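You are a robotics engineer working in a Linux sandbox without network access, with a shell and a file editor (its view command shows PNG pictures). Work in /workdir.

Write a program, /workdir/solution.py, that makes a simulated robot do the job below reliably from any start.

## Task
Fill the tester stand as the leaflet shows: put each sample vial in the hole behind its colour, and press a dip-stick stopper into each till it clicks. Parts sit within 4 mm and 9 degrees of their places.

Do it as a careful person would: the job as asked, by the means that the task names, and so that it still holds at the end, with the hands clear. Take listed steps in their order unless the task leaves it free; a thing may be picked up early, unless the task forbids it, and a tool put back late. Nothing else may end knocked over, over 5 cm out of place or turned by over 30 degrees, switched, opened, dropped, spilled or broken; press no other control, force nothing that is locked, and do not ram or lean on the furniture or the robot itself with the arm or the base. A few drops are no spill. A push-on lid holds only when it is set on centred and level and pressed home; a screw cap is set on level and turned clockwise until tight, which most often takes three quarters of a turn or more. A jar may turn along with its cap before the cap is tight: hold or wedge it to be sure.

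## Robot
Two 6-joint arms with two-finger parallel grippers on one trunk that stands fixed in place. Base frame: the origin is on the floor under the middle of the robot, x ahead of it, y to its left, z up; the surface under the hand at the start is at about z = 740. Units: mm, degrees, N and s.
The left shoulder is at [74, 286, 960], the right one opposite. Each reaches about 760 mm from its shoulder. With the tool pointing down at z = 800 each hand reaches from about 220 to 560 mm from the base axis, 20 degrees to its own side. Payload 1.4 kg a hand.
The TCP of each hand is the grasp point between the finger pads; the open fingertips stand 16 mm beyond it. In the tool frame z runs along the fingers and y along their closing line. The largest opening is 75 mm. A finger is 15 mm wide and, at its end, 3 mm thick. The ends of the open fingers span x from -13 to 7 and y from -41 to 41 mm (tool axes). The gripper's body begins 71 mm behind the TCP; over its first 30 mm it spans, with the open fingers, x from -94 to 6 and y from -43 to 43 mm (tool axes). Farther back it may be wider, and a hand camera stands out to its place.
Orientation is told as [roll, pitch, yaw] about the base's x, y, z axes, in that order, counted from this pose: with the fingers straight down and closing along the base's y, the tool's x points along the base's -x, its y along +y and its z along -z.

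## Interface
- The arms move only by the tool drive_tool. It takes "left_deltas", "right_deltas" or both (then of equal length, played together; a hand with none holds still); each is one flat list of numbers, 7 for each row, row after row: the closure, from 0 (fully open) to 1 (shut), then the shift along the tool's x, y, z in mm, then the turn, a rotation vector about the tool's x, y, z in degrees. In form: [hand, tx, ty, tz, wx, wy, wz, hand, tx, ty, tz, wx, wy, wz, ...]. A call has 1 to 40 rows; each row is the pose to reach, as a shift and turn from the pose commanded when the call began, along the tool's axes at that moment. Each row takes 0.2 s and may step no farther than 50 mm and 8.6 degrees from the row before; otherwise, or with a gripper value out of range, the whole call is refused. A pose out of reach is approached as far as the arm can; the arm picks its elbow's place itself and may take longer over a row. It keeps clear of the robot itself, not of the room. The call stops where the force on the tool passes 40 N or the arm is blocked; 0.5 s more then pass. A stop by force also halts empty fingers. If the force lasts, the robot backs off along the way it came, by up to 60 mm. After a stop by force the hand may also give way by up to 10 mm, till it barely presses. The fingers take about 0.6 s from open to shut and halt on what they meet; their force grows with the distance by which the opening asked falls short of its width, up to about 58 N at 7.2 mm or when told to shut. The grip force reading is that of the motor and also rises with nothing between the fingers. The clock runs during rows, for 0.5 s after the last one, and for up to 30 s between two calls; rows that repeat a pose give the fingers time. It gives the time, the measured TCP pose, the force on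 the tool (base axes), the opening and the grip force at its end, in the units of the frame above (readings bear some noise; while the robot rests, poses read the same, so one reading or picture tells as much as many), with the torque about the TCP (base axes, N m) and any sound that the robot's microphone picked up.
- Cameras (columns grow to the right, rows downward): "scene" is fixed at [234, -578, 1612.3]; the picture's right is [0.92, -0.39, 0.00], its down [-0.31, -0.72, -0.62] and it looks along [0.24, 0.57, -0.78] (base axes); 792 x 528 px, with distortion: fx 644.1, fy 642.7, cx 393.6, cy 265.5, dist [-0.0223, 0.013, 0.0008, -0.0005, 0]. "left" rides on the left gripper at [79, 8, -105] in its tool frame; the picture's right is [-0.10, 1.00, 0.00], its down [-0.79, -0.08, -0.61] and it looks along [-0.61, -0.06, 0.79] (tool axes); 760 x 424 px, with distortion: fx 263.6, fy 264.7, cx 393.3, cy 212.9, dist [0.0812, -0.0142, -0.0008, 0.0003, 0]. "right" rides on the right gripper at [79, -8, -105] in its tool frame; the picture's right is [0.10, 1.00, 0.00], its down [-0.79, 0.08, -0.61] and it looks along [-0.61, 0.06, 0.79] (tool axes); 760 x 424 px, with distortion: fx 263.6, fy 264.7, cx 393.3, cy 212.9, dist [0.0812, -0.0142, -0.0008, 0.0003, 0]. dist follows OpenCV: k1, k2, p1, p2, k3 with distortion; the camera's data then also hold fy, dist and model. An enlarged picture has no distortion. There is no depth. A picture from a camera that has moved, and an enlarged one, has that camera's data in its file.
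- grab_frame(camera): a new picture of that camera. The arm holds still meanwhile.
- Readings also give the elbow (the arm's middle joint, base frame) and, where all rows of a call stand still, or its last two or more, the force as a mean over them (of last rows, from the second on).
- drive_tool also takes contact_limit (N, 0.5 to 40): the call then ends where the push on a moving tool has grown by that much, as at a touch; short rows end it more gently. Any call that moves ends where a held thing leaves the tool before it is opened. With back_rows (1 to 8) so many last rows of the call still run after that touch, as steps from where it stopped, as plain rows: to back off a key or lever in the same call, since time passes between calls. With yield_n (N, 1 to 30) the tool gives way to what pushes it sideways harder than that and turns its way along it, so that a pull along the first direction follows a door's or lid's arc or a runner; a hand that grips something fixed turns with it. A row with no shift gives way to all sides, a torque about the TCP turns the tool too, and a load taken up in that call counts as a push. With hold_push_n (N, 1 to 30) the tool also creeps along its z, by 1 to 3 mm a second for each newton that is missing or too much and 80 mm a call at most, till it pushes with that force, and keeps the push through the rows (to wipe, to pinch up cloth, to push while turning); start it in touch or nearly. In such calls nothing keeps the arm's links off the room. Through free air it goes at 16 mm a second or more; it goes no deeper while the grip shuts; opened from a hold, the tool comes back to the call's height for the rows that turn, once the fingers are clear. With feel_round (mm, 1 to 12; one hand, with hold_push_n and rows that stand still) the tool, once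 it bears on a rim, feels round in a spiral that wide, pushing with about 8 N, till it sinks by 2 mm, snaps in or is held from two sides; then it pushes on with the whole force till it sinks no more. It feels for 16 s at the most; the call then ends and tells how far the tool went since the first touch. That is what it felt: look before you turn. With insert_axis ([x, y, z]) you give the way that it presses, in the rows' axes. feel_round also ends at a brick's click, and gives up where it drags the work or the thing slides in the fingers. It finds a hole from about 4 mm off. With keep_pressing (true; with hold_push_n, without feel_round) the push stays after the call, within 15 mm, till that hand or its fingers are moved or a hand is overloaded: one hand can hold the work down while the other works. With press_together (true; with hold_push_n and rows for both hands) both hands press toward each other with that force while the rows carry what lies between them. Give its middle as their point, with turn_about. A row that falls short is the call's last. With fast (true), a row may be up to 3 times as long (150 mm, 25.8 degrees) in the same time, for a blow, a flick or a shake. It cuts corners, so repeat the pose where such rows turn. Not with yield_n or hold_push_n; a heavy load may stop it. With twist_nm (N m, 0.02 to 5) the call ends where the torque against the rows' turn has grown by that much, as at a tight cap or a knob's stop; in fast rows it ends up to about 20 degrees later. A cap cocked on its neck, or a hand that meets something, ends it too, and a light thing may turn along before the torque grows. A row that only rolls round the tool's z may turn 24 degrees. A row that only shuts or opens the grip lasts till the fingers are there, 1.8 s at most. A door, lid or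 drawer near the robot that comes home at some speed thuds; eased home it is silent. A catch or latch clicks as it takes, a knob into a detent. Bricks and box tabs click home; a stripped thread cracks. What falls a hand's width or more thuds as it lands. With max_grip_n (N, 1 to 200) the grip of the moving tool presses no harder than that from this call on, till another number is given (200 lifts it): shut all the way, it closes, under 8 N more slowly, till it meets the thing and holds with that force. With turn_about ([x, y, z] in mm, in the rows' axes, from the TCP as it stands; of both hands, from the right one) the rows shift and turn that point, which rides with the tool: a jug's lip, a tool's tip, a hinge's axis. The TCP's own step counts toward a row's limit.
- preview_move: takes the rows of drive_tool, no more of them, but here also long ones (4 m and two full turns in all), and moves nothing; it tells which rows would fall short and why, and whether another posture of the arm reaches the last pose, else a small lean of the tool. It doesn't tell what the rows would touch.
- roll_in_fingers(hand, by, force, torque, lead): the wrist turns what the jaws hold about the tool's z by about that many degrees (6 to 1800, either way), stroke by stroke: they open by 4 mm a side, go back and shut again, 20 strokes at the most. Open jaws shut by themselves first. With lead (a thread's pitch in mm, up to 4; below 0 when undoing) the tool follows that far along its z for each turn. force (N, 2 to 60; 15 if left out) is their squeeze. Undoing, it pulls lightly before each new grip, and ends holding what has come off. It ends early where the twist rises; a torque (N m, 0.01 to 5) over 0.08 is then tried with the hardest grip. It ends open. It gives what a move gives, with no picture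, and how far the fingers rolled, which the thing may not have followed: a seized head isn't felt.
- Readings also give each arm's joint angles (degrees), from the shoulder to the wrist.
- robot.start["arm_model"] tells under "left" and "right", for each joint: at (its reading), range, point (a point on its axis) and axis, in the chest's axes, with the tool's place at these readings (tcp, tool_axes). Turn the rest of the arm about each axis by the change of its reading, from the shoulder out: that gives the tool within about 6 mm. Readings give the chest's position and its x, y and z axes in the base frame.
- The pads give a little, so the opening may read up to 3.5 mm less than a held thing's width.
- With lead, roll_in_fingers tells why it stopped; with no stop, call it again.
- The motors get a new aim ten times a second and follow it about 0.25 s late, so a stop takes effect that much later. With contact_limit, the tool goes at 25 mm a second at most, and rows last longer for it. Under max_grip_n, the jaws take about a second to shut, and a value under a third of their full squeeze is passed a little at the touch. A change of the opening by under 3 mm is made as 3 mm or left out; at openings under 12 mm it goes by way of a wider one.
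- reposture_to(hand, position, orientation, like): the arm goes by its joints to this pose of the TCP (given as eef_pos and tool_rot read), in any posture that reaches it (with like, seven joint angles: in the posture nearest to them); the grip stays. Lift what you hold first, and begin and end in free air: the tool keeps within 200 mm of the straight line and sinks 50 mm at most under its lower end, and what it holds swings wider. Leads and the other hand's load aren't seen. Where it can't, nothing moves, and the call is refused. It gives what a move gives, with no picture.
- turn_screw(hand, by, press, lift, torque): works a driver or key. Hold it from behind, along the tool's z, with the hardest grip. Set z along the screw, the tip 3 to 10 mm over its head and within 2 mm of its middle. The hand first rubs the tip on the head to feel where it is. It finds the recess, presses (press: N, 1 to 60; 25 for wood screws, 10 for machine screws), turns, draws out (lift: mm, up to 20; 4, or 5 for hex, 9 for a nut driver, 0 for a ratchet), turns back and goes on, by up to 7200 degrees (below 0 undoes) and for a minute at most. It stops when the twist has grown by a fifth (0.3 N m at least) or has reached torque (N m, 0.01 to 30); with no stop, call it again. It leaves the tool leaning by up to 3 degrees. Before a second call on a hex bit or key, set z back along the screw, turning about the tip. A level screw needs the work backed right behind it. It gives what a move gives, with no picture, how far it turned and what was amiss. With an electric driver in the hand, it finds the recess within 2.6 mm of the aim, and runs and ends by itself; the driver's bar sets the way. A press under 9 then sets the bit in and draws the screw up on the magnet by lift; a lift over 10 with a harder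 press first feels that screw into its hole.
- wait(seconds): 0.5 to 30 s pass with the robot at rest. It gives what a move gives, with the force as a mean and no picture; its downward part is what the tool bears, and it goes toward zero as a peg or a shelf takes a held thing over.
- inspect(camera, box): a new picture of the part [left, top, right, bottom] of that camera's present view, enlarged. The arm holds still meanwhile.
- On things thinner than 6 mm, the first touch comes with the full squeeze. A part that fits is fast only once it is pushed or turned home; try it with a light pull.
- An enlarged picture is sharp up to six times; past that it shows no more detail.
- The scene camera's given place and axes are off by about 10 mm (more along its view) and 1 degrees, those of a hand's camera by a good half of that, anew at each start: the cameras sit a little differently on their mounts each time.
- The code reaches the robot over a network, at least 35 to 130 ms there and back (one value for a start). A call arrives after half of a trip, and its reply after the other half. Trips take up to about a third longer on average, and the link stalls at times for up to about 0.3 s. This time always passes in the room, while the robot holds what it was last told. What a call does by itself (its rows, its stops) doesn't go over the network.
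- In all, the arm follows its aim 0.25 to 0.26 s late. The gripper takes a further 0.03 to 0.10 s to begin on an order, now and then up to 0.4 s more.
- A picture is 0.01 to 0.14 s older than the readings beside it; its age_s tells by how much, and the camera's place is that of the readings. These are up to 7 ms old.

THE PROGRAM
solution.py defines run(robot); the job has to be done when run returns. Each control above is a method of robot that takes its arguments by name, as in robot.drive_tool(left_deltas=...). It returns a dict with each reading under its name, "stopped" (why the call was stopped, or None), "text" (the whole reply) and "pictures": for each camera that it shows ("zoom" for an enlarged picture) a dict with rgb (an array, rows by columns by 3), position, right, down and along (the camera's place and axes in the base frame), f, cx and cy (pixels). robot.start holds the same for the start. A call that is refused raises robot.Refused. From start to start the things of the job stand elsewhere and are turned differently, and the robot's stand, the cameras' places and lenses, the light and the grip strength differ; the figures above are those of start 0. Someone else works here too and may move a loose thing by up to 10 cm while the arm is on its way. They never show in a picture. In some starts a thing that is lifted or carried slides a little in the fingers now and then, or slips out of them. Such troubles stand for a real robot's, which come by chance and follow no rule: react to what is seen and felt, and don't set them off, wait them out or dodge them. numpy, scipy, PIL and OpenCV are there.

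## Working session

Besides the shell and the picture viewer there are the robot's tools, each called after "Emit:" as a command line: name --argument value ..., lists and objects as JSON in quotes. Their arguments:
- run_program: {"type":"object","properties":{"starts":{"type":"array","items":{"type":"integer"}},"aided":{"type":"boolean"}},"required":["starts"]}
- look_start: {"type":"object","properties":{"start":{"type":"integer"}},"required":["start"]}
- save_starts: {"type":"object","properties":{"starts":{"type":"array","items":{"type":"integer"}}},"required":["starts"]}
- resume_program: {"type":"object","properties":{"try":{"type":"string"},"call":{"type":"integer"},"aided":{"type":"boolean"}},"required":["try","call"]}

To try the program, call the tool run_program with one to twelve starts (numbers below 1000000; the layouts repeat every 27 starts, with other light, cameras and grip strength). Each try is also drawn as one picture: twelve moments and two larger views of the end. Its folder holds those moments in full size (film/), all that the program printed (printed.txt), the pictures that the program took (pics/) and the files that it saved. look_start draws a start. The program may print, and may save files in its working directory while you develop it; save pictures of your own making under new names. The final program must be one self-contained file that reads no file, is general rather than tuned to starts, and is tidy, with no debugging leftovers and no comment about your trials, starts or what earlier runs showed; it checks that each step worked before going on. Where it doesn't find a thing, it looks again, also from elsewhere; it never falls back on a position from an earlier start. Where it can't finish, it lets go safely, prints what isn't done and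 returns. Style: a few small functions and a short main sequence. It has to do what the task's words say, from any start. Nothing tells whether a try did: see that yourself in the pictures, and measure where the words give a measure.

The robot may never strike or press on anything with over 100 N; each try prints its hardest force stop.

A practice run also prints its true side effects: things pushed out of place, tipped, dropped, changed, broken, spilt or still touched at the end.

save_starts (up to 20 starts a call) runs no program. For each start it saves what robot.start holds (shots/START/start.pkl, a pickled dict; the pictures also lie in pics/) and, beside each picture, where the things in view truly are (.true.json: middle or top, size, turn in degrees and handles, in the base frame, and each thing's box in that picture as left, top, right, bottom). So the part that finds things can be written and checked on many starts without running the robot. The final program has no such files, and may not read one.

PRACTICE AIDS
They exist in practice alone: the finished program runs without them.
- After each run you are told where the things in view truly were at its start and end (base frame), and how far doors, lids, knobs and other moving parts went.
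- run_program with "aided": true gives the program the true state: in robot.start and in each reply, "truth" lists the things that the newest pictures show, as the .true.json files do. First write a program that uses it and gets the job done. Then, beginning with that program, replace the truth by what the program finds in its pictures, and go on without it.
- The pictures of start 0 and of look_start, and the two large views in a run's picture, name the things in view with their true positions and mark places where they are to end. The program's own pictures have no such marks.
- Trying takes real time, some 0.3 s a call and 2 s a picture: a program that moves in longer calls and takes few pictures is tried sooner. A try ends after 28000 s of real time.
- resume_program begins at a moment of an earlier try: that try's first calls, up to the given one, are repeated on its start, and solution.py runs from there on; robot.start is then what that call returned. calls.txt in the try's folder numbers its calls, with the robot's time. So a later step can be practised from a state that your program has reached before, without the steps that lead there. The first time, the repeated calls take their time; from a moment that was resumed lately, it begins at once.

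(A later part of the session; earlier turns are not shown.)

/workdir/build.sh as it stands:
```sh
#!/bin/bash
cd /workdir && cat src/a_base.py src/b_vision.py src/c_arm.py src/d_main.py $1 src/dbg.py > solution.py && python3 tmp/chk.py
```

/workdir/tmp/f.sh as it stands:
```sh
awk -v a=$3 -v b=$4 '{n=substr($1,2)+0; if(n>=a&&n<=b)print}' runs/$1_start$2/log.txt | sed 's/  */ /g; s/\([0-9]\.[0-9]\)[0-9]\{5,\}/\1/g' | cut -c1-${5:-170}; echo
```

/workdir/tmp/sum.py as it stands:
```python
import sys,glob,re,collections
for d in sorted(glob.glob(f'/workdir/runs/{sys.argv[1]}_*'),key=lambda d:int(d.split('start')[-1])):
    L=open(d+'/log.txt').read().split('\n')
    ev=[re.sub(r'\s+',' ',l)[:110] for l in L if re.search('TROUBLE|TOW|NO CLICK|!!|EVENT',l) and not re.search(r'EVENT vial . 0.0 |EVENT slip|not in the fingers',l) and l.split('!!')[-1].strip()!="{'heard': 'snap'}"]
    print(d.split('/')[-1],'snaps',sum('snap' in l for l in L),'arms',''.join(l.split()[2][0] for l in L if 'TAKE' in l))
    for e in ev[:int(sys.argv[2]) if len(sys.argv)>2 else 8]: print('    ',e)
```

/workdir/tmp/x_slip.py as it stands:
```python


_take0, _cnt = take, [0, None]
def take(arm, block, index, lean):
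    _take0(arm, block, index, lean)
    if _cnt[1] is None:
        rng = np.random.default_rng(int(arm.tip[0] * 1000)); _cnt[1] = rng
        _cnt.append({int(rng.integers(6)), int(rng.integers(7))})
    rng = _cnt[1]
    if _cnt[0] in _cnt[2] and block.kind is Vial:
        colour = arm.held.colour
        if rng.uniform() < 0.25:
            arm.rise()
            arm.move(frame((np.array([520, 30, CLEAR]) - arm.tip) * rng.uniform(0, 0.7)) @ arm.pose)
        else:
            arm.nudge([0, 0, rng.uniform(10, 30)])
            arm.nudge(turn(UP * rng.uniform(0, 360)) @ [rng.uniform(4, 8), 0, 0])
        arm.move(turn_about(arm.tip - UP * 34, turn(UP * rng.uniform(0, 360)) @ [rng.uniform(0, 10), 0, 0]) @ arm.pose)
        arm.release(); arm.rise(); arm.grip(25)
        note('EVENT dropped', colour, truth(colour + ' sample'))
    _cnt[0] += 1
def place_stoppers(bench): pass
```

```bash
cd /workdir && cat src/b_vision.py
```

```text
# ---------------------------------------------------------------- pictures

def camera_pose(picture):
    axes = np.c_[picture["right"], picture["down"], picture["along"]]
    return frame(picture["position"], Rotation.from_matrix(axes).as_matrix())


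def colour_cast(picture):
    """The tint that the camera gives to the grey table."""
    pixels = picture["rgb"][20:150, 150:600].reshape(-1, 3) + 1.0
    low, high = pixels.min(1), pixels.max(1)
    pixels = pixels[(low > 50) & (high < 250) & (low > 0.7 * high)]
    return np.median(pixels / pixels.mean(1, keepdims=True), 0) if len(pixels) else np.ones(3)


def sample(image, pixels):
    pixels = np.asarray(pixels, np.float32)
    if pixels.ndim == 2:
        return sample(image, pixels[None])[0]
    return cv2.remap(image, pixels, None, cv2.INTER_LINEAR)


def doubled(x, y):
    """A direction at twice its angle, so that opposite ones become alike."""
    return np.stack([x * x - y * y, 2 * x * y], -1)


class View:
    """A picture, the camera's pose, and which pixels the fingers leave free."""

    def __init__(self, picture, cast, camera, hand, opening):
        self.rgb = (picture["rgb"] / cast).astype(np.float32)
        self.camera, self.hand = camera, hand
        self.focus = np.array([picture["f"], picture.get("fy", picture["f"])])
        self.centre = np.array([picture["cx"], picture["cy"]])
        self.distortion = picture.get("dist", np.zeros(5))
        self.free = np.zeros(self.rgb.shape[:2], np.float32)
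        self.free[4:-4, 4:-4] = 1
        finger = np.array([[8, -1, 17], [-6, -1, 17], [8, 4, 17], [8, 30, -71], [-90, -1, -71]])
        for side in (-1, 1):
            self.hide(apply(hand, (finger + [0, opening / 2, 0]) * [1, side, 1]))
        self.masks = {}
        self.hsv = cv2.split(cv2.cvtColor(cv2.GaussianBlur(self.rgb, (0, 0), 0.8), cv2.COLOR_RGB2HSV))

    def project(self, points):
        local = apply(inv(self.camera), points)
        x, y = np.moveaxis(local[..., :2] / np.maximum(local[..., 2:], 1), -1, 0)
        k1, k2, p1, p2 = self.distortion[:4]
        r2 = np.minimum(x * x + y * y, 4)
        gain = 1 + k1 * r2 + k2 * r2 * r2
        bent = [x * gain + 2 * p1 * x * y + p2 * (r2 + 2 * x * x),
                y * gain + p1 * (r2 + 2 * y * y) + 2 * p2 * x * y]
        return np.stack(bent, -1) * self.focus + self.centre

    def hide(self, corners):
        cv2.fillConvexPoly(self.free, cv2.convexHull(self.project(corners).astype(np.int32)), 0)

    def eye(self, pose):
        """The camera's place in a thing's own frame."""
        return apply(inv(pose), self.camera[:3, 3])

    @cached_property
    def grain(self):
        """At each pixel, the doubled direction across the edge that runs there."""
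        light = np.log(cv2.GaussianBlur(self.rgb, (0, 0), 0.9) + 20)
        slopes = doubled(*np.gradient(light, axis=(1, 0))).mean(2)
        slopes = cv2.GaussianBlur(slopes, (0, 0), 1.2)
        return slopes / (norm(slopes, axis=2, keepdims=True) + 0.012 ** 2) * self.free[..., None]

    def mask(self, shade):
        if shade not in self.masks:
            hue, saturation, value = self.hsv
            bright = np.percentile(value[::4, ::4], 80)
            if shade == "dark":
                mask = value < 0.25 * bright
            elif shade == "white":
                mask = (saturation < 0.25) & (value > 0.35 * bright)
            elif shade == "band":
                mask = np.max([self.mask(colour) for colour in COLOURS], 0)
            else:
                middle, spread, least, most = SHADES[shade]
                mask = ((abs((hue - middle + 180) % 360 - 180) < spread) & (saturation > least)
                        & (saturation <= most) & (value > 0.15 * bright))
            self.masks[shade] = mask * self.free
        return self.masks[shade]


# ---------------------------------------------------------------- edges and their fit
# An edge point is a row of: place, tangent, outward direction, expected change of tint.

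def tint(rgb):
    rgb = np.asarray(rgb, float) + 6
    total = rgb.sum(-1, keepdims=True)
    return np.concatenate([rgb / total, np.log(total)], -1)


def contrast(inner, outer):
    step = tint(PAINT[inner]) - tint(PAINT[outer])
    step *= [0, 0, 0, 1] if "dark" in (inner, outer) else [1, 1, 1, 0]
    return step / (step @ step)


def line(start, end, outward, change, spacing=3.0):
    way = np.subtract(end, start, dtype=float)
    length = norm(way)
    steps = np.linspace(0.6 * spacing, length - 0.6 * spacing, max(2, int(length / spacing)))
    return [np.concatenate([start + way * s / length, way / length, outward, change]) for s in steps]


def arc(centre, radius, towards, rise, change, count=10):
    """The part of a level circle on the side given; rise 0 points outward, +-1 up or down."""
    edges = []
    for angle in np.radians(heading(towards) + np.linspace(-65, 65, count)):
        out = np.array([np.cos(angle), np.sin(angle), 0])
        edges.append(np.concatenate([centre + radius * out, [-out[1], out[0], 0],
                                     UP * rise if rise else out, change]))
    return edges


def flanks(foot, radius, height, eye, change):
    """Both sides of an upright cylinder's outline."""
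    sight = (eye - foot)[:2]
    edges = []
    for side in (-1, 1):
        angle = np.radians(heading(sight)) + side * np.arccos(min(1, radius / norm(sight)))
        out = np.array([np.cos(angle), np.sin(angle), 0])
        edges += line(foot + radius * out, foot + radius * out + UP * height, out, change, 1.3)
    return edges


def box_outline(size, eye, change):
    """A box's outline, but for the edges of faces seen too flat to show their colour."""
    half = np.array(size) / 2
    sight = eye - UP * half[2]
    edges = []
    for k, i, j in ((0, 1, 2), (1, 2, 0), (2, 0, 1)):
        for a, b in ((-1, -1), (-1, 1), (1, -1), (1, 1)):
            hidden, shown = sorted([a * sight[i] - half[i], b * sight[j] - half[j]])
            if hidden < 0 and shown > 0.2 * norm(sight):
                out = a * AXES[i] + b * AXES[j]
                middle = UP * half[2] + out * half
                edges += line(middle - half * AXES[k], middle + half * AXES[k], out, change)
    return edges


def band_edges(foot, eye, colour):
    low, high = foot + UP * BAND[0], foot + UP * BAND[1]
    change = contrast(colour, "grey")
    return (flanks(low, RADIUS + 0.2, BAND[1] - BAND[0], eye, change)
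            + arc(low, RADIUS + 0.2, eye - foot, -1, change) + arc(high, RADIUS + 0.2, eye - foot, 1, change))


def band(colour):
    return lambda eye: band_edges(np.zeros(3), eye, colour)


def glass(eye):
    """A vial's flanks and mouth, which have no colour of their own."""
    mouth = [arc(UP * VIAL_LENGTH, RADIUS, side * eye, 1, [], 20) for side in (-1, 1)]
    return flanks(np.zeros(3), RADIUS, VIAL_LENGTH, eye, []) + mouth[0] + mouth[1]


def head_edges(foot, eye):
    change = contrast("white", "wood")
    return (flanks(foot, RADIUS, HEAD, eye, change) + arc(foot, RADIUS, eye - foot, -1, change)
            + arc(foot + UP * HEAD, RADIUS, foot - eye, 1, change))


def unhidden(edges, eye, posts):
    """The edge points that none of the upright parts, given by their tops, hides."""
    edges = np.array(edges)
    sight = eye - edges[:, :3]
    flat = (sight[:, :2] ** 2).sum(1)
    keep = np.ones(len(edges), bool)
    for top in posts:
        away = top[:2] - edges[:, :2]
        share = (away * sight[:, :2]).sum(1) / flat
        miss = norm(away - share[:, None] * sight[:, :2], axis=1)
        entry = share - np.sqrt(np.maximum((RADIUS + 1) ** 2 - miss ** 2, 0) / flat)
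        keep &= ~((miss < RADIUS + 1) & (entry > 0) & (edges[:, 2] + entry * sight[:, 2] < top[2] + 1))
    return edges[keep]


def outline(view, pose, edges):
    """For each edge point: its place, its pixel and its outward normal in the picture."""
    points = apply(pose, edges[:, :3])
    pixels = view.project(points)
    along, outward = (view.project(points + 0.1 * edges[:, k:k + 3] @ pose[:3, :3].T) - pixels for k in (3, 6))
    along /= norm(along, axis=1, keepdims=True) + 1e-9
    normal = along[:, ::-1] * [1, -1]
    return points, pixels, normal * np.sign((outward * normal).sum(1))[:, None]


def sweep(view, pose, model, shifts):
    """For each of many shifts of a small model: how well edges of any colour run along its own."""
    _, pixels, normal = outline(view, pose, np.array(model(view.eye(pose))))
    moves = view.project(pose[:3, 3] + shifts) - view.project(pose[:3, 3])
    return (sample(view.grain, pixels + moves[:, None]) * doubled(*normal.T)).sum(2).mean(1)


def find_edges(view, pose, edges, span):
    """For each edge point: its place, its normal in the picture and the way to the real edge."""
    points, pixels, normal = outline(view, pose, edges)
    steps = np.arange(-int(2 * span) - 10, int(2 * span) + 11) / 2
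    across = pixels[:, None] + normal[:, None] * steps[:, None]
    profile = np.mean([sample(view.rgb, across + normal[:, None, ::-1] * [k, -k]) for k in range(-2, 3)], 0)
    rows = np.arange(len(edges))

    def fall(values):
        return -8 * gaussian_filter1d(values.sum(2), 2, axis=1, order=1, mode="nearest")

    # The tint, which shading leaves alone, picks the edge; the plain colours then place it.
    drop = fall(tint(profile) * edges[:, None, 9:])
    peak = (drop >= np.roll(drop, 1, 1)) & (drop > np.roll(drop, -1, 1)) & (drop > 0.22)
    peak &= (abs(steps) <= span) & (sample(view.free, across) > 0.5)
    best = np.where(peak, np.minimum(drop, 1) * np.exp(-0.5 * (steps / span) ** 2), -abs(steps)).argmax(1)
    found = peak[rows, best]
    drop = fall(profile * (profile[rows, best - 5] - profile[rows, best + 5])[:, None])
    best = np.where(abs(steps - steps[best, None]) <= 1.5, drop, -np.inf).argmax(1)
    a, b, c = (drop[rows, best + k] for k in (-1, 0, 1))
    offset = steps[best] + np.clip(0.25 * (a - c) / np.minimum(a - 2 * b + c, -1e-9), -0.5, 0.5)
    return points, normal, offset, found


def fit(view, pose, model, leeway, spans=(6, 6, 3, 3, 1.5, 1), axes=AXES):
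    """Move a pose till the model's edges lie on the picture's; also gives the share that do.

    leeway: how far it may plausibly shift along (mm) and turn about (degrees) the axes.
    """
    prior, moved = np.diag(1 / np.square(np.array(leeway, float))), np.zeros(6)
    edges = np.array(model(view.eye(pose)))
    for span in spans:
        scale = view.focus[0] / np.median(norm(edges[:, :3] - view.eye(pose), axis=1))
        span = max(span * scale, 2.5)
        points, normal, offset, found = find_edges(view, pose, edges, span)
        if found.sum() < 10:
            return pose, 0.0
        pixels, pivot = view.project(points), points[found].mean(0)
        ways = list(axes.T) + [np.radians(np.cross(axis, points - pivot)) for axis in axes.T]
        slope = np.stack([100 * ((view.project(points + way / 100) - pixels) * normal).sum(1) for way in ways], 1)
        step = np.zeros(6)
        for noise in np.maximum(span * np.array([1, 0.7, 0.5, 0.35, 0.25, 0.25]), 0.6):
            weight = found / (1 + ((offset - slope @ step) / noise) ** 2) ** 2 / min(noise, 2) ** 2
            weight *= min(1, 40 / found.sum())
            step = np.linalg.solve(slope.T @ (slope * weight[:, None]) + prior,
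                                   slope.T @ (weight * offset) - prior @ moved)
        moved += step
        pose = frame(axes @ step[:3]) @ turn_about(pivot, axes @ step[3:]) @ pose
    close = found & (abs(offset - slope @ step) < max(1.2, 0.6 * scale))
    return pose, close.sum() / max((sample(view.free, pixels) > 0.5).sum(), min(60, 0.5 * len(edges)))


def search(view, marks, middle, reach, yaws, count=5, cell=3.0):
    """The poses on the table where most marks (x, y, z, shade, weight) meet their shade."""
    pad, size = int(130 / cell), 2 * int(reach / cell) + 1
    ticks = (np.arange(size + 2 * pad) - pad - size // 2) * cell
    grid = np.dstack([*np.meshgrid(ticks, ticks, indexing="ij"), np.zeros((len(ticks),) * 2)]) + middle
    pixels = {z: view.project(grid + UP * z) for z in {mark[2] for mark in marks}}
    maps = {(z, shade): cv2.GaussianBlur(sample(view.mask(shade), pixels[z]), (0, 0), 0.8)
            for z, shade in {mark[2:4] for mark in marks}}
    turns = [turn(UP * yaw) for yaw in yaws]
    scores = np.zeros((len(turns), size, size), np.float32)
    for score, axes in zip(scores, turns):
        cells = np.round(np.array([mark[:2] for mark in marks]) @ axes[:2, :2].T / cell).astype(int) + pad
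        for (i, j), mark in zip(cells, marks):
            score += mark[4] * maps[mark[2:4]][i:i + size, j:j + size]
    best, poses, apart = scores.max(0), [], min(12, size // 8)
    for _ in range(count):
        i, j = np.unravel_index(best.argmax(), best.shape)
        poses.append(frame(grid[i + pad, j + pad], turns[scores[:, i, j].argmax()]))
        best[max(0, i - apart):i + apart + 1, max(0, j - apart):j + apart + 1] = -np.inf
    return poses


# ---------------------------------------------------------------- the things on the table

def ring(radius, height):
    return [turn(UP * angle) @ [radius, 0, height] for angle in range(0, 360, 30)]


@dataclass
class Part:
    """A part in the fingers, with its pose in the hand."""
    colour: str
    pose: np.ndarray


class Vial(Part):
    """Heights count from its foot."""
    name, shade = "vial", "band"
    top, middle, grasp, end, seat = VIAL_LENGTH, 32.0, 34.0, 0.0, 0.0
    steps = ((56, 9), (35, 4), (26, 2))    # heights over the seat, and the miss allowed at each
    hull = ring(RADIUS + 0.5, 0) + ring(RADIUS + 0.5, VIAL_LENGTH)
    doubt = 3.0                            # a shift of its end that calls for more looks
    trust = 0.7                            # the share of a smaller one that is believed
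    proud = 7.0                            # stopping higher over its seat, it has not gone in

    def measure(self, view):
        """Its pose in the hand, from its coloured band."""
        fits = [fit(view, view.hand @ self.pose @ frame(-UP * slide), band(self.colour),
                    (4, 2, 4, 1, 6, 1), (3, 3, 1.5, 1, 0.5), view.hand[:3, :3]) for slide in (0, 6, 12, -6)]
        pose, quality = max(fits, key=lambda found: min(found[1], 0.9))
        return inv(view.hand) @ pose if quality > 0.6 else self.pose


class Stopper(Part):
    """Heights count from the underside of its head."""
    name, shade = "stopper", "white"
    top, middle, grasp, end, seat = HEAD, 6.0, 1.5, -STEM, VIAL_LENGTH
    steps = ((59, 9), (46, 2), (28, 4), (13, 1.5))
    hull = ring(RADIUS + 0.5, -3) + ring(RADIUS + 0.5, HEAD) + ring(1, -STEM)
    doubt, trust, proud = 2.5, 0.0, 4.2

    def measure(self, view):
        """Its pose in the hand, from the near rim of its head and the end of its stick."""
        def colours(*place):
            return sample(smooth, view.project(apply(pose, np.stack(np.broadcast_arrays(*place), -1))))

        def step(a, b):
            return norm(gaussian_filter1d(a - b, 1.5, axis=1), axis=2) / np.median(a[:, :50])

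        def slipped(roll, tilt, slide):
            return turn_about(UP * self.middle, [roll, tilt, 0]) @ frame(UP * slide)

        pose, smooth = view.hand @ self.pose, cv2.GaussianBlur(view.rgb, (0, 0), 1.2)
        ys, zs = np.arange(-3, 3.1, 0.5), np.arange(HEAD - 8, HEAD + 5, 0.1)[:, None]
        xs = -np.sqrt(RADIUS ** 2 - ys ** 2)
        rim = zs[(colours(xs, ys, zs - 0.7) - colours(xs, ys, zs + 0.7)).sum((1, 2)).argmax(), 0]
        zs = -np.arange(12, 56, 0.25)
        ys = np.array([y + slope * zs for y in np.arange(-1, 1.1, 0.2) for slope in np.arange(-0.08, 0.08, 0.005)])
        sides = np.sqrt(np.prod([step(colours(0, ys + 0.6 * k, zs), colours(0, ys + 1.35 * k, zs))
                                 for k in (-1, 1)], 0))
        stick = np.minimum(sides[:, :80], 0.3).sum(1).argmax()
        core = np.mean([colours(0, ys + k, zs) for k in (-0.3, 0, 0.3)], 0)
        breaks = np.pad(step(core[:, :-4], core[:, 4:])[stick], 2)
        end = 40 + np.cumsum((np.minimum(sides[stick] / 0.09, 2) - 1 - 200 * np.maximum(breaks - 0.1, 0))[42:]).argmax()
        end += breaks[end:end + 8].argmax()
        seen = view.project(apply(pose, [[-RADIUS, 0, rim + 0.3], [0, ys[stick, end], zs[end]]]))
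        marks = [[-RADIUS, 0, HEAD], [-1, 0, -STEM]]
        slip = least_squares(lambda s: (view.project(apply(pose @ slipped(*s), marks)) - seen).ravel(), np.zeros(3))
        return self.pose @ slipped(*slip.x)


class Stand:
    name, size = "tester stand", (216, 64, 26)
    seats = [np.array([34 * (i - 2.5), 10.0, 8.0]) for i in range(6)]
    labels = [np.array([seat[0], -18.0, 26.0]) for seat in seats]

    def __init__(self):
        self.pose = None
        self.filled = set()

    def marks(self):
        marks = []
        for i, (x, y, _) in enumerate(self.seats):
            marks += [(x - 7, -18, 26, COLOURS[i], 1), (x + 7, -18, 26, COLOURS[i], 1),
                      (x + 17, y, 26, "marble", 0.3), (x, 26, 26, "marble", 0.3),
                      (x, y, 34, COLOURS[i], 1) if i in self.filled else (x, y, 26, "dark", 1)]
        return marks

    def edges(self, eye):
        edges = box_outline(self.size, eye, contrast("marble", "grey"))
        for i, seat in enumerate(self.seats):
            label, change = self.labels[i], contrast(COLOURS[i], "marble")
            for out, along in ((9 * AXES[1], 14.5 * AXES[0]), (14.5 * AXES[0], 9 * AXES[1])):
                for side in (out, -out):
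                    edges += line(label + side - along, label + side + along, side, change)
            if i in self.filled:
                edges += band_edges(seat, eye, COLOURS[i])[::2]
            else:
                edges += arc(np.append(seat[:2], 23.8), 7.6, seat - eye, 0, contrast("dark", "marble"))
        return unhidden(edges, eye, [self.seats[i] + UP * VIAL_LENGTH for i in self.filled])


class Block:
    """A wooden block with six holes for vials or for stoppers."""

    def __init__(self, kind, height, seat_height, bore, shades):
        self.kind, self.name, self.size, self.pose = kind, f"{kind.name} block", (110, 72, height), None
        self.seats = [np.array([38.0 * i, 19.0 * j, seat_height]) for j in (-1, 1) for i in (-1, 0, 1)]
        self.holes = [np.append(seat[:2], height) for seat in self.seats]
        self.bore, self.shades, self.parts = bore, list(shades), dict(enumerate(shades))

    def marks(self):
        top = self.size[2]
        marks = [(*(seat + UP * self.kind.middle), self.kind.shade, len(self.shades) / 3) for seat in self.seats]
        marks += [(x, y, z, "wood", 0.5) for x in (-50, -19, 19, 50) for y in (-31, 0, 31) for z in (3, top)]
        beside = [(x, y) for x in (-50, 0, 50) for y in (-44, 44)] + [(x, y) for x in (-63, 63) for y in (-25, 25)]
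        return marks + [(x, y, z, "wood", -0.5) for x, y in beside for z in (3, top)]

    def edges(self, eye):
        def against_wood(edge):
            spot = eye + (edge[:3] - eye) * (self.size[2] - eye[2]) / (edge[2] - eye[2])
            return all(abs(spot[:2]) < np.array(self.size[:2]) / 2 - 1)

        edges = box_outline(self.size, eye, contrast("wood", "grey"))
        for i, hole in enumerate(self.holes):
            if i not in self.parts:
                edges += arc(hole, self.bore, eye - hole, 0, [0, 0, 0, -1], 14)
        for i, shade in self.parts.items():
            if shade == "white":
                edges += filter(against_wood, head_edges(self.seats[i], eye))
            else:
                edges += band_edges(self.seats[i], eye, shade)
        return unhidden(edges, eye, [self.seats[i] + UP * self.kind.top for i in self.parts])

    def take_stock(self, view, pose):
        """Work out which seat each of the remaining parts stands on, if on any."""
        eye = view.eye(pose)
        fronts = [np.array(arc(seat + UP * self.kind.middle, RADIUS, eye - seat, 0, []))[2:-2] for seat in self.seats]

        def cover(mask, front):
            return sample(mask, view.project(apply(pose, front[:, :3]))).sum() if len(front) else 0

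        scores = np.array([[cover(view.mask(shade), front) for shade in self.shades] for front in fronts])
        pairs = dict(zip(*linear_sum_assignment(scores, maximize=True)))
        self.parts = {}
        for i, j in pairs.items():
            in_sight = unhidden(fronts[i], eye, [self.seats[k] + UP * self.kind.top for k in pairs if k != i])
            if scores[i, j] >= 0.3 * (cover(view.free, in_sight) - 2):
                self.parts[int(i)] = self.shades[j]
```

```bash
cd /workdir && ./build.sh tmp/x_slip.py
```

```text
(no output)
```

Emit:
run_program --starts '[0,3,13,20,26,2]' --aided true

```text
start 0: the program ran to its end; ended at 476 s after 390 calls; force stops 0; side effects: none; picture: runs/041_start0/film.png
truly, at the start (base frame, mm): marble tester stand middle [492.0, -86.0, 753.0], turned 161.0 degrees; pink sample vial middle [511.0, 185.0, 768.0], turned -60.0 degrees; green sample vial middle [497.0, 133.0, 768.0], turned -60.0 degrees; yellow sample vial middle [492.0, 218.0, 768.0], turned -60.0 degrees; purple sample vial middle [459.0, 199.0, 768.0], turned -60.0 degrees; orange sample vial middle [530.0, 152.0, 768.0], turned -60.0 degrees; blue sample vial middle [478.0, 166.0, 768.0], turned -60.0 degrees; dip-stick stopper middle [404.0, -239.0, 772.0], turned -67.0 degrees; dip-stick stopper middle [419.0, -274.0, 772.0], turned -67.0 degrees; dip-stick stopper middle [434.0, -309.0, 772.0], turned -67.0 degrees; dip-stick stopper middle [439.0, -224.0, 772.0], turned -67.0 degrees; dip-stick stopper middle [454.0, -259.0, 772.0], turned -67.0 degrees; dip-stick stopper middle [469.0, -294.0, 772.0], turned -67.0 degrees; purple roll-on bottle middle [445.0, -454.0, 773.0], turned -90.0 degrees; yellow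 roll-on bottle middle [445.0, -510.0, 773.0], turned -90.0 degrees; blue roll-on bottle middle [445.0, -398.0, 773.0], turned -90.0 degrees
truly, at the end (base frame, mm): marble tester stand middle [482.0, -57.0, 753.0], turned 163.0 degrees; pink sample vial middle [560.0, -92.0, 771.0], turned -77.0 degrees; green sample vial middle [528.0, -82.0, 771.0], turned -78.0 degrees; yellow sample vial middle [494.0, -72.0, 771.0], turned 88.0 degrees; purple sample vial middle [462.0, -62.0, 771.0], turned -78.0 degrees; orange sample vial middle [430.0, -52.0, 771.0], turned -85.0 degrees; blue sample vial middle [397.0, -41.0, 771.0], turned -85.0 degrees; dip-stick stopper middle [404.0, -239.0, 772.0], turned -67.0 degrees; dip-stick stopper middle [419.0, -274.0, 772.0], turned -67.0 degrees; dip-stick stopper middle [434.0, -309.0, 772.0], turned -67.0 degrees; dip-stick stopper middle [439.0, -224.0, 772.0], turned -67.0 degrees; dip-stick stopper middle [454.0, -259.0, 772.0], turned -67.0 degrees; dip-stick stopper middle [469.0, -294.0, 772.0], turned -67.0 degrees; blue roll-on bottle middle [445.0, -398.0, 773.0], turned -90.0 degrees; stopper block middle [437.0, -267.0, 763.0], turned -67.0 degrees; purple roll-on bottle middle [445.0, -454.0, 773.0], turned -90.0 degrees
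The vial for pink is not in yet: the part is not in the fingers.
The vial for yellow is not in yet: the part is not in the fingers.
Not done: these stoppers are not in place: white, white, white, white, white, white.

start 3: the program ran to its end; ended at 526 s after 394 calls; force stops 0; side effects: none; picture: runs/041_start3/film.png
truly, at the start (base frame, mm): marble tester stand middle [545.0, -69.0, 753.0], turned 22.0 degrees; pink sample vial middle [534.0, 103.0, 768.0], turned -92.0 degrees; green sample vial middle [495.0, 66.0, 768.0], turned -92.0 degrees; yellow sample vial middle [535.0, 141.0, 768.0], turned -92.0 degrees; purple sample vial middle [497.0, 142.0, 768.0], turned -92.0 degrees; orange sample vial middle [533.0, 65.0, 768.0], turned -92.0 degrees; blue sample vial middle [496.0, 104.0, 768.0], turned -92.0 degrees; dip-stick stopper middle [545.0, -193.0, 772.0], turned -82.0 degrees; dip-stick stopper middle [550.0, -231.0, 772.0], turned -82.0 degrees; dip-stick stopper middle [555.0, -269.0, 772.0], turned -82.0 degrees; dip-stick stopper middle [583.0, -188.0, 772.0], turned -82.0 degrees; dip-stick stopper middle [588.0, -226.0, 772.0], turned -82.0 degrees; dip-stick stopper middle [593.0, -263.0, 772.0], turned -82.0 degrees; stopper block middle [569.0, -228.0, 763.0], turned -82.0 degrees; vial block middle [515.0, 103.0, 748.0], turned -92.0 degrees; blue roll-on bottle middle [495.0, -448.0, 773.0], turned -90.0 degrees
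truly, at the end (base frame, mm): marble tester stand middle [545.0, -69.0, 753.0], turned 22.0 degrees; pink sample vial middle [462.0, -92.0, 771.0], turned -115.0 degrees; green sample vial middle [494.0, -79.0, 771.0], turned -104.0 degrees; yellow sample vial middle [525.0, -66.0, 771.0], turned -111.0 degrees; purple sample vial middle [556.0, -54.0, 771.0], turned -26.0 degrees; orange sample vial middle [588.0, -40.0, 771.0], turned -91.0 degrees; blue sample vial middle [621.0, -27.0, 771.0], turned -109.0 degrees; dip-stick stopper middle [545.0, -193.0, 772.0], turned -82.0 degrees; dip-stick stopper middle [550.0, -231.0, 772.0], turned -82.0 degrees; dip-stick stopper middle [555.0, -269.0, 772.0], turned -82.0 degrees; dip-stick stopper middle [583.0, -188.0, 772.0], turned -82.0 degrees; dip-stick stopper middle [588.0, -226.0, 772.0], turned -82.0 degrees; dip-stick stopper middle [593.0, -263.0, 772.0], turned -82.0 degrees; blue roll-on bottle middle [495.0, -448.0, 773.0], turned -90.0 degrees; purple roll-on bottle middle [495.0, -504.0, 773.0], turned -90.0 degrees; red roll-on bottle middle [555.0, -448.0, 773.0], turned -90.0 degrees
The vial for orange is not in yet: the part is not in the fingers.
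The vial for purple is not in yet: the part is not in the fingers.
Not done: these stoppers are not in place: white, white, white, white, white, white.

start 13: the program ran to its end; ended at 818 s after 636 calls; force stops 0; side effects: none; picture: runs/041_start13/film.png
truly, at the start (base frame, mm): marble tester stand middle [530.0, -57.0, 753.0], turned -12.0 degrees; pink sample vial middle [590.0, 117.0, 768.0], turned -70.0 degrees; green sample vial middle [567.0, 68.0, 768.0], turned -70.0 degrees; yellow sample vial middle [576.0, 152.0, 768.0], turned -70.0 degrees; purple sample vial middle [541.0, 139.0, 768.0], turned -70.0 degrees; orange sample vial middle [603.0, 81.0, 768.0], turned -70.0 degrees; blue sample vial middle [554.0, 104.0, 768.0], turned -70.0 degrees; dip-stick stopper middle [461.0, -207.0, 772.0], turned -85.0 degrees; dip-stick stopper middle [465.0, -245.0, 772.0], turned -85.0 degrees; dip-stick stopper middle [468.0, -283.0, 772.0], turned -85.0 degrees; dip-stick stopper middle [499.0, -204.0, 772.0], turned -85.0 degrees; dip-stick stopper middle [503.0, -242.0, 772.0], turned -85.0 degrees; dip-stick stopper middle [506.0, -280.0, 772.0], turned -85.0 degrees; yellow roll-on bottle middle [545.0, -510.0, 773.0], turned -90.0 degrees; purple roll-on bottle middle [545.0, -454.0, 773.0], turned -90.0 degrees; blue roll-on bottle middle [545.0, -398.0, 773.0], turned -90.0 degrees
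truly, at the end (base frame, mm): marble tester stand middle [511.0, -35.0, 753.0], turned -9.0 degrees; pink sample vial middle [429.0, -11.0, 771.0], turned -108.0 degrees; green sample vial middle [462.0, -17.0, 771.0], turned -80.0 degrees; yellow sample vial middle [495.0, -22.0, 771.0], turned -91.0 degrees; purple sample vial middle [529.0, -28.0, 771.0], turned -85.0 degrees; orange sample vial middle [562.0, -33.0, 771.0], turned -77.0 degrees; blue sample vial middle [596.0, -39.0, 771.0], turned 133.0 degrees; dip-stick stopper middle [461.0, -207.0, 772.0], turned -85.0 degrees; dip-stick stopper middle [465.0, -245.0, 772.0], turned -85.0 degrees; dip-stick stopper middle [468.0, -283.0, 772.0], turned -85.0 degrees; dip-stick stopper middle [499.0, -204.0, 772.0], turned -85.0 degrees; dip-stick stopper middle [503.0, -242.0, 772.0], turned -85.0 degrees; dip-stick stopper middle [506.0, -280.0, 772.0], turned -85.0 degrees; stopper block middle [484.0, -244.0, 763.0], turned -85.0 degrees; blue roll-on bottle middle [545.0, -398.0, 773.0], turned -90.0 degrees; purple roll-on bottle middle [545.0, -454.0, 773.0], turned -90.0 degrees
The vial for blue is not in yet: the part is not in the fingers.
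The vial for yellow is not in yet: the part is not in the fingers.
The vial for pink is not in yet: the vial did not go in.
Not done: these stoppers are not in place: white, white, white, white, white, white.

start 20: the program ran to its end; ended at 318 s after 266 calls; force stops 0; side effects: none; picture: runs/041_start20/film.png
truly, at the start (base frame, mm): marble tester stand middle [530.0, 13.0, 753.0], turned -109.0 degrees; pink sample vial middle [398.0, 152.0, 768.0], turned -62.0 degrees; green sample vial middle [382.0, 100.0, 768.0], turned -62.0 degrees; yellow sample vial middle [380.0, 185.0, 768.0], turned -62.0 degrees; purple sample vial middle [346.0, 167.0, 768.0], turned -62.0 degrees; orange sample vial middle [416.0, 118.0, 768.0], turned -62.0 degrees; blue sample vial middle [364.0, 134.0, 768.0], turned -62.0 degrees; dip-stick stopper middle [530.0, -158.0, 772.0], turned -77.0 degrees; dip-stick stopper middle [538.0, -195.0, 772.0], turned -77.0 degrees; dip-stick stopper middle [534.0, -256.0, 772.0], turned 33.0 degrees; dip-stick stopper middle [567.0, -149.0, 772.0], turned -77.0 degrees; dip-stick stopper middle [576.0, -186.0, 772.0], turned -77.0 degrees; dip-stick stopper middle [584.0, -224.0, 772.0], turned -77.0 degrees; vial block middle [381.0, 143.0, 748.0], turned -62.0 degrees; yellow roll-on bottle middle [445.0, -460.0, 773.0], turned -90.0 degrees; purple roll-on bottle middle [445.0, -404.0, 773.0], turned -90.0 degrees
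truly, at the end (base frame, mm): marble tester stand middle [530.0, 13.0, 753.0], turned -109.0 degrees; pink sample vial middle [566.0, 90.0, 771.0], turned -62.0 degrees; green sample vial middle [555.0, 58.0, 771.0], turned -69.0 degrees; yellow sample vial middle [545.0, 26.0, 771.0], turned -69.0 degrees; purple sample vial middle [534.0, -7.0, 771.0], turned -50.0 degrees; orange sample vial middle [523.0, -39.0, 771.0], turned -71.0 degrees; blue sample vial middle [512.0, -70.0, 771.0], turned -74.0 degrees; dip-stick stopper middle [530.0, -158.0, 772.0], turned -77.0 degrees; dip-stick stopper middle [538.0, -195.0, 772.0], turned -77.0 degrees; dip-stick stopper middle [534.0, -256.0, 772.0], turned 33.0 degrees; dip-stick stopper middle [567.0, -149.0, 772.0], turned -77.0 degrees; dip-stick stopper middle [576.0, -186.0, 772.0], turned -77.0 degrees; dip-stick stopper middle [584.0, -224.0, 772.0], turned -77.0 degrees; blue roll-on bottle middle [445.0, -348.0, 773.0], turned -90.0 degrees; purple roll-on bottle middle [445.0, -404.0, 773.0], turned -90.0 degrees; yellow roll-on bottle middle [445.0, -460.0, 773.0], turned -90.0 degrees
The vial for purple is not in yet: the part is not in the fingers.
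Not done: these stoppers are not in place: white, white, white, white, white, white.

start 26: the program ran to its end; ended at 517 s after 395 calls; force stops 0; side effects: none; picture: runs/041_start26/film.png
truly, at the start (base frame, mm): marble tester stand middle [514.0, 97.0, 753.0], turned -147.0 degrees; pink sample vial middle [462.0, 287.0, 768.0], turned -125.0 degrees; green sample vial middle [409.0, 278.0, 768.0], turned -125.0 degrees; yellow sample vial middle [484.0, 318.0, 768.0], turned -125.0 degrees; purple sample vial middle [453.0, 340.0, 768.0], turned -125.0 degrees; orange sample vial middle [440.0, 256.0, 768.0], turned -125.0 degrees; blue sample vial middle [431.0, 309.0, 768.0], turned -125.0 degrees; dip-stick stopper middle [477.0, -58.0, 772.0], turned -59.0 degrees; dip-stick stopper middle [497.0, -91.0, 772.0], turned -59.0 degrees; dip-stick stopper middle [517.0, -123.0, 772.0], turned -59.0 degrees; dip-stick stopper middle [510.0, -38.0, 772.0], turned -59.0 degrees; dip-stick stopper middle [529.0, -71.0, 772.0], turned -59.0 degrees; dip-stick stopper middle [549.0, -103.0, 772.0], turned -59.0 degrees; yellow roll-on bottle middle [495.0, -360.0, 773.0], turned -90.0 degrees; purple roll-on bottle middle [495.0, -304.0, 773.0], turned -90.0 degrees; green roll-on bottle middle [555.0, -360.0, 773.0], turned -90.0 degrees
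truly, at the end (base frame, mm): marble tester stand middle [514.0, 97.0, 753.0], turned -147.0 degrees; pink sample vial middle [590.0, 136.0, 771.0], turned -140.0 degrees; green sample vial middle [562.0, 117.0, 771.0], turned -139.0 degrees; yellow sample vial middle [533.0, 98.0, 771.0], turned -151.0 degrees; purple sample vial middle [505.0, 80.0, 771.0], turned -99.0 degrees; orange sample vial middle [477.0, 61.0, 771.0], turned -137.0 degrees; blue sample vial middle [225.0, 172.0, 747.0], turned 11.0 degrees; dip-stick stopper middle [477.0, -58.0, 772.0], turned -59.0 degrees; dip-stick stopper middle [497.0, -91.0, 772.0], turned -59.0 degrees; dip-stick stopper middle [517.0, -123.0, 772.0], turned -59.0 degrees; dip-stick stopper middle [510.0, -38.0, 772.0], turned -59.0 degrees; dip-stick stopper middle [529.0, -71.0, 772.0], turned -59.0 degrees; dip-stick stopper middle [549.0, -103.0, 772.0], turned -59.0 degrees; vial block middle [444.0, 296.0, 748.0], turned -125.0 degrees; yellow roll-on bottle middle [495.0, -360.0, 773.0], turned -90.0 degrees; purple roll-on bottle middle [495.0, -304.0, 773.0], turned -90.0 degrees
The vial for purple is not in yet: the part is not in the fingers.
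The vial for blue is not in yet: the part is not in the fingers.
The vial for blue is not in yet: the blue vial was lost from sight.
The vial for blue is not in yet: something is in the way.
The vial for blue is not in yet: something is in the way.
The vial for blue is not in yet: something is in the way.
Not done: these vials are not in place: blue.
Not done: these stoppers are not in place: white, white, white, white, white, white.

start 2: the program ran to its end; ended at 430 s after 354 calls; force stops 0; side effects: none; picture: runs/041_start2/film.png
truly, at the start (base frame, mm): marble tester stand middle [518.0, 64.0, 753.0], turned -27.0 degrees; pink sample vial middle [605.0, 252.0, 768.0], turned -99.0 degrees; green sample vial middle [562.0, 220.0, 768.0], turned -99.0 degrees; yellow sample vial middle [611.0, 289.0, 768.0], turned -99.0 degrees; purple sample vial middle [573.0, 295.0, 768.0], turned -99.0 degrees; orange sample vial middle [599.0, 214.0, 768.0], turned -99.0 degrees; blue sample vial middle [567.0, 258.0, 768.0], turned -99.0 degrees; dip-stick stopper middle [521.0, -65.0, 772.0], turned -107.0 degrees; dip-stick stopper middle [510.0, -101.0, 772.0], turned -107.0 degrees; dip-stick stopper middle [500.0, -138.0, 772.0], turned -107.0 degrees; dip-stick stopper middle [558.0, -75.0, 772.0], turned -107.0 degrees; dip-stick stopper middle [547.0, -112.0, 772.0], turned -107.0 degrees; dip-stick stopper middle [536.0, -148.0, 772.0], turned -107.0 degrees; yellow roll-on bottle middle [545.0, -410.0, 773.0], turned -90.0 degrees; purple roll-on bottle middle [545.0, -354.0, 773.0], turned -90.0 degrees; vial block middle [586.0, 255.0, 748.0], turned -99.0 degrees
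truly, at the end (base frame, mm): marble tester stand middle [518.0, 64.0, 753.0], turned -27.0 degrees; pink sample vial middle [447.0, 113.0, 771.0], turned -121.0 degrees; green sample vial middle [478.0, 97.0, 771.0], turned -115.0 degrees; yellow sample vial middle [507.0, 81.0, 771.0], turned -125.0 degrees; purple sample vial middle [538.0, 66.0, 771.0], turned -133.0 degrees; orange sample vial middle [521.0, 110.0, 747.0], turned -120.0 degrees; blue sample vial middle [598.0, 33.0, 771.0], turned -121.0 degrees; dip-stick stopper middle [521.0, -65.0, 772.0], turned -107.0 degrees; dip-stick stopper middle [510.0, -101.0, 772.0], turned -107.0 degrees; dip-stick stopper middle [500.0, -138.0, 772.0], turned -107.0 degrees; dip-stick stopper middle [558.0, -75.0, 772.0], turned -107.0 degrees; dip-stick stopper middle [547.0, -112.0, 772.0], turned -107.0 degrees; dip-stick stopper middle [536.0, -148.0, 772.0], turned -107.0 degrees; purple roll-on bottle middle [545.0, -354.0, 773.0], turned -90.0 degrees; yellow roll-on bottle middle [545.0, -410.0, 773.0], turned -90.0 degrees; blue roll-on bottle middle [545.0, -298.0, 773.0], turned -90.0 degrees
The vial for orange is not in yet: the part is not in the fingers.
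The vial for yellow is not in yet: the part is not in the fingers.
The vial for orange is not in yet: something is in the way.
The vial for orange is not in yet: something is in the way.
The vial for orange is not in yet: something is in the way.
The vial for orange is not in yet: something is in the way.
Not done: these vials are not in place: orange.
Not done: these stoppers are not in place: white, white, white, white, white, white.
```

```bash
cd /workdir && python3 tmp/sum.py 041 40
```

```text
041_start0 snaps 0 arms llllllll
     [31] TOW left 2 [-0.3 0.9 0. ] 30
     [70] EVENT dropped pink [([511.0, 185.0, 768.0], 0)]
     [124] EVENT dropped yellow [([505.0, 155.0, 763.0], 90)]
     [223] EVENT pick pink 30 [([509.0, 185.0, 768.0], 0)]
     [292] EVENT pick yellow 100 [([503.0, 156.0, 763.0], 90)]
     [327] EVENT pick yellow 57 [([261.0, 242.0, 747.0], 90)]
041_start2 snaps 0 arms lllllll
     [77] !! {'heard': 'thud'}
     [78] EVENT dropped orange [([521.0, 110.0, 747.0], 90)]
     [141] EVENT dropped yellow [([616.0, 301.0, 779.0], 0)]
     [219] EVENT pick yellow 30 [([617.0, 301.0, 779.0], 0)]
     [288] EVENT pick orange -80 [([521.0, 110.0, 747.0], 90)]
     [296] TROUBLE fill something is in the way
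     [306] EVENT pick orange -80 [([521.0, 110.0, 747.0], 90)]
     [314] TROUBLE fill something is in the way
     [324] EVENT pick orange -80 [([521.0, 110.0, 747.0], 90)]
     [332] TROUBLE fill something is in the way
     [342] EVENT pick orange -80 [([521.0, 110.0, 747.0], 90)]
     [350] TROUBLE fill something is in the way
041_start3 snaps 0 arms rlllllll
     [68] EVENT vial 5 0.87 [0.8 0.2 0. ]
     [90] EVENT dropped orange [([518.0, 72.0, 779.0], 0)]
     [115] EVENT dropped purple [([474.0, 184.0, 747.0], 90)]
     [225] EVENT pick purple 100 [([474.0, 184.0, 747.0], 90)]
     [260] EVENT pick purple 57 [([259.0, 239.0, 747.0], 90)]
     [331] EVENT pick orange 30 [([516.0, 73.0, 779.0], 0)]
041_start13 snaps 0 arms rllllllll
     [50] EVENT dropped blue [([565.0, 107.0, 766.0], 63)]
     [134] EVENT dropped yellow [([575.0, 159.0, 779.0], 0)]
     [204] TROUBLE the vial did not go in
     [216] TROUBLE the vial did not go in
     [228] TROUBLE the vial did not go in
     [240] TROUBLE the vial did not go in
     [252] TROUBLE the vial did not go in
     [252] TROUBLE fill the vial did not go in
     [264] TROUBLE the vial did not go in
     [276] TROUBLE the vial did not go in
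     [288] TROUBLE the vial did not go in
     [300] TROUBLE the vial did not go in
     [312] TROUBLE the vial did not go in
     [342] EVENT pick pink 100 [([290.0, 357.0, 747.0], 90)]
     [377] EVENT pick pink 57 [([263.0, 234.0, 747.0], 90)]
     [446] EVENT pick yellow 30 [([583.0, 157.0, 779.0], 0)]
     [517] EVENT pick blue 120 [([567.0, 120.0, 763.0], 90)]
     [553] EVENT pick blue 57 [([265.0, 237.0, 747.0], 90)]
     [586] TOW left 3 [-0.6 0.8 0. ] 35
041_start20 snaps 0 arms lllllll
     [101] EVENT dropped purple [([344.0, 166.0, 768.0], 0)]
     [203] EVENT pick purple 30 [([343.0, 165.0, 768.0], 0)]
041_start26 snaps 0 arms lllllll
     [136] EVENT dropped purple [([465.0, 330.0, 763.0], 90)]
     [189] EVENT dropped blue [([416.0, 298.0, 763.0], 90)]
     [211] EVENT pick purple 100 [([464.0, 329.0, 763.0], 90)]
     [246] EVENT pick purple 57 [([257.0, 235.0, 747.0], 90)]
     [317] EVENT pick blue -80 [([416.0, 297.0, 763.0], 90)]
     [353] EVENT pick blue 57 [([260.0, 234.0, 747.0], 90)]
     [358] TROUBLE fill the blue vial was lost from sight
     [370] EVENT pick blue 100 [([225.0, 172.0, 747.0], 90)]
     [371] TROUBLE fill something is in the way
     [381] EVENT pick blue 100 [([225.0, 172.0, 747.0], 90)]
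     [382] TROUBLE fill something is in the way
     [392] EVENT pick blue 100 [([225.0, 172.0, 747.0], 90)]
     [393] TROUBLE fill something is in the way
```

```bash
cd /workdir && sh tmp/f.sh 041 13 175 270 | cut -c1-230
```

```text
[176] fit left vial block 0.72 [571.8 106.9 735.7] [ 0.3 0.7 -0.4] [ 0.1 0. -0. ] -68.5 tip [586.9 116.5 781.8]
[176] miss 8 [-1.2 1.6 -0.8] [-0.7 -0.6 -2.5]
[178] fit left vial block 0.72 [571.5 106.5 735.4] [-0.2 -0.5 -0.3] [ 0. -0. 0.] -68.6 tip [587.4 115. 776.8]
[178] miss 0 [-0.2 0.9 2.4] [-0.7 -0.8 -3. ]
[180] fit left vial block 0.71 [571.6 106.5 735.4] [ 0. 0. -0.] [-0. -0. 0.] -68.5 tip [587.4 115. 776.6]
[180] miss 0 [-0.3 0.8 2.3] [-0.7 -1. -3.4]
[182] fit left vial block 0.72 [571.3 106.3 735.5] [-0.2 -0.2 0.1] [-0. -0. 0.] -68.5 tip [587.2 114.4 776.4]
[182] miss 0 [-0.1 0.5 1.9] [-0.7 -1. -3.7]
[183] grasp [20.9 -0.6 48.5] [-2.1 0.5 35.9]
[188] held [-3.1 0.3 9.3] [-0.1 9. 0. ] [([397.0, 11.0, 866.0], 19)] 12.5
[196] EVENT slip [array([9.3, 9. ]), array([0., 0.]), array([9.4, 8.3]), array([9.4, 8.7]), array([0., 0.])]
[197] fit left tester stand 0.91 [536.5 -52.4 734.7] [ 3.9 1.7 -3.5] [ 0.3 -0. 0. ] -10.5 tip [375.5 36.2 873.1]
[199] fit left tester stand 0.89 [535. -54.3 735.1] [-1.6 -2.6 0.9] [ 0.1 -0.1 0. ] -10.4 tip [447.4 -23.8 822.8]
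[199] miss 56 [-4.5 0.6 -2.9] [ 0.5 -1. -2.8]
[201] fit left tester stand 0.87 [534.9 -55.2 735.1] [-0.4 -1. -0.2] [ 0. -0. 0.] -10.5 tip [450.5 -26.9 804.5]
[201] miss 35 [-0.4 1.1 -0.1] [ 0.2 -1. -2.5]
[203] fit left tester stand 0.85 [533.8 -55.9 735.2] [-1.1 -0.7 0.1] [-0.1 -0. 0. ] -10.6 tip [450.5 -28.4 797.6]
[203] miss 26 [1.1 1. 1.9] [-0.1 -0.8 -3. ]
[204] in [16.1 0.1 17.4] [ 0.4 -0.1 4.3] slack 108.7
[204] TROUBLE the vial did not go in
[208] held [0. 0. 0.] [-0. -0. 0.] [([395.0, 12.0, 872.0], 38)] 12.3
[209] fit left tester stand 0.91 [534.9 -54.9 734.3] [ 1. 1.1 -0.9] [ 0.2 -0. 0. ] -10.7 tip [396.8 15.7 872.1]
[211] fit left tester stand 0.9 [535.2 -54.6 735. ] [ 0.2 -0.2 0.7] [-0. 0. 0.] -10.4 tip [449.1 -26.5 820.7]
[211] miss 56 [-2.9 -0. -4.7] [ 0.3 -1.1 -1.7]
[213] fit left tester stand 0.85 [534.4 -55.2 735.1] [-0.7 -0.5 0.2] [-0.1 -0. 0. ] -10.5 tip [452.2 -29.4 806.4]
[213] miss 35 [1.7 0.6 1.8] [-0.2 -0.8 -2.2]
[215] fit left tester stand 0.85 [534.1 -56. 735.2] [-0.4 -0.6 -0. ] [ 0. 0. -0.] -10.6 tip [451. -29.2 796.8]
[215] miss 26 [0.6 0.7 1.2] [-0.6 -0.6 -2.4]
[216] in [9.5 0.2 9.2] [-0.4 -0.2 2.7] slack 107.3
[216] TROUBLE the vial did not go in
[220] held [0. 0. 0.] [-0. -0. 0.] [([392.0, 14.0, 871.0], 38)] 12.5
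[221] fit left tester stand 0.93 [535.3 -54.7 734.6] [ 1.3 1.3 -0.5] [ 0.1 0. -0. ] -10.6 tip [393.4 17.2 871.4]
[223] fit left tester stand 0.88 [535.3 -54.3 735.4] [ 0.1 -0. 1. ] [ 0. -0. 0.] -10.4 tip [447.1 -26.7 822.6]
[223] miss 56 [-1.7 -1.9 -3.2] [ 0.1 -0.3 -1.6]
[225] fit left tester stand 0.88 [534.9 -54.4 735. ] [-0.4 -0.1 -0.4] [-0.1 -0. 0. ] -10.5 tip [449.3 -26.3 807.5]
[225] miss 35 [0. 0.1 3. ] [-0.1 -0.3 -2.3]
[227] fit left tester stand 0.83 [534.4 -55.2 735.1] [-0.6 -0.7 0. ] [-0.1 -0. 0. ] -10.5 tip [448.8 -27.2 796.8]
[227] miss 26 [0.3 0.1 1.2] [-0.2 -0.1 -2.7]
[228] in [11.4 0.3 10.4] [-0.2 0.3 2.2] slack 109.7
[228] TROUBLE the vial did not go in
[232] held [0. 0. 0.] [-0. -0. 0.] [([395.0, 14.0, 873.0], 38)] 12.5
[233] fit left tester stand 0.9 [535.2 -54.7 734.6] [ 0.8 0.6 -0.6] [ 0.2 0.1 -0. ] -10.6 tip [396.3 17.5 872.4]
[235] fit left tester stand 0.86 [534.6 -54.9 735.2] [-0.4 -0.5 1. ] [-0. -0. 0.] -10.5 tip [447.4 -25.6 822.2]
[235] miss 56 [-3.3 -1. -3.5] [ 0.7 -0.2 -1.7]
[237] fit left tester stand 0.89 [534.7 -54.9 735.3] [0.1 0. 0.1] [-0. -0. 0.] -10.5 tip [449.8 -27.4 805.8]
[237] miss 35 [-0.2 -1. 1. ] [ 0.6 -0. -1.9]
[239] fit left tester stand 0.85 [534.6 -54.7 735.2] [-0.1 0.3 -0.1] [-0.1 -0. 0. ] -10.4 tip [450.2 -27.2 796.9]
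[239] miss 26 [ 0.2 -0.5 1.2] [ 0.4 0.2 -2.2]
[240] in [10.2 -0.1 10.4] [-1.5 -1.3 1.5] slack 108.6
[240] TROUBLE the vial did not go in
[244] held [0. 0. 0.] [-0. -0. 0.] [([395.0, 14.0, 874.0], 38)] 12.5
[245] fit left tester stand 0.92 [535.7 -54.2 734.4] [ 1. 0.6 -0.9] [ 0.2 0. -0. ] -10.6 tip [396.5 18.3 873.5]
[247] fit left tester stand 0.88 [535.4 -54.3 735.1] [-0.1 -0.5 1. ] [-0. 0. 0.] -10.4 tip [449.5 -25.9 823.5]
[247] miss 56 [-1.7 1.3 -2. ] [ 0.4 -0.2 -1.8]
[249] fit left tester stand 0.9 [534.1 -55.5 735.1] [-1.2 -1.2 0.1] [-0.1 -0. 0. ] -10.6 tip [450.3 -28.4 806.6]
[249] miss 35 [0.9 1.4 2. ] [-0.1 -0. -2.4]
[251] fit left tester stand 0.84 [533.8 -56.3 735.1] [-0.4 -0.6 -0.1] [-0.1 0. 0. ] -10.6 tip [449.2 -28.5 796.4]
[251] miss 26 [-0. 1.4 0.8] [-0.4 -0.2 -2.5]
[252] in [ 9.8 1.3 10.7] [ 0.3 -0.2 2.9] slack 108.4
[252] TROUBLE the vial did not go in
[252] TROUBLE fill the vial did not go in
[256] held [0. 0. 0.] [-0. -0. 0.] [([468.0, 155.0, 874.0], 38)] 12.5
[257] fit left vial block 0.89 [574.3 113.4 732.8] [ 3. 7.1 -2.7] [-0.1 -0.2 0. ] -68.1 tip [468.9 157.8 872.3]
[259] fit left vial block 0.93 [574.5 111.3 733.4] [-0.4 -1.8 0.1] [-0. 0.1 0. ] -68.1 tip [535.1 140.2 819.9]
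[259] miss 56 [-3.7 -1.2 -0.9] [ 0.8 0.4 -2. ]
[261] fit left vial block 0.98 [574. 110.5 733.1] [-0.3 -0.8 -0.2] [-0. -0.1 0. ] -68.2 tip [539.8 139.7 802.2]
[261] miss 35 [1. 0.5 2.7] [ 0.2 0.4 -2.5]
[263] fit left vial block 0.97 [574.3 109.7 733.5] [ 0.2 -0.8 0.3] [ 0. 0. -0.] -68.2 tip [538.9 139.3 791.9]
[263] miss 26 [-0.1 0.5 1. ] [-0.1 0.4 -2.6]
[264] in [7.6 0.7 7.5] [0.6 0.3 1.9] slack 112.5
[264] TROUBLE the vial did not go in
[268] held [0. 0. 0.] [-0. -0. 0.] [([472.0, 161.0, 875.0], 38)] 12.5
[269] fit left vial block 0.91 [572.1 112.1 733.3] [-2.1 2.5 -0.1] [-0. -0.1 0. ] -67.9 tip [471.7 162.4 873.3]
```

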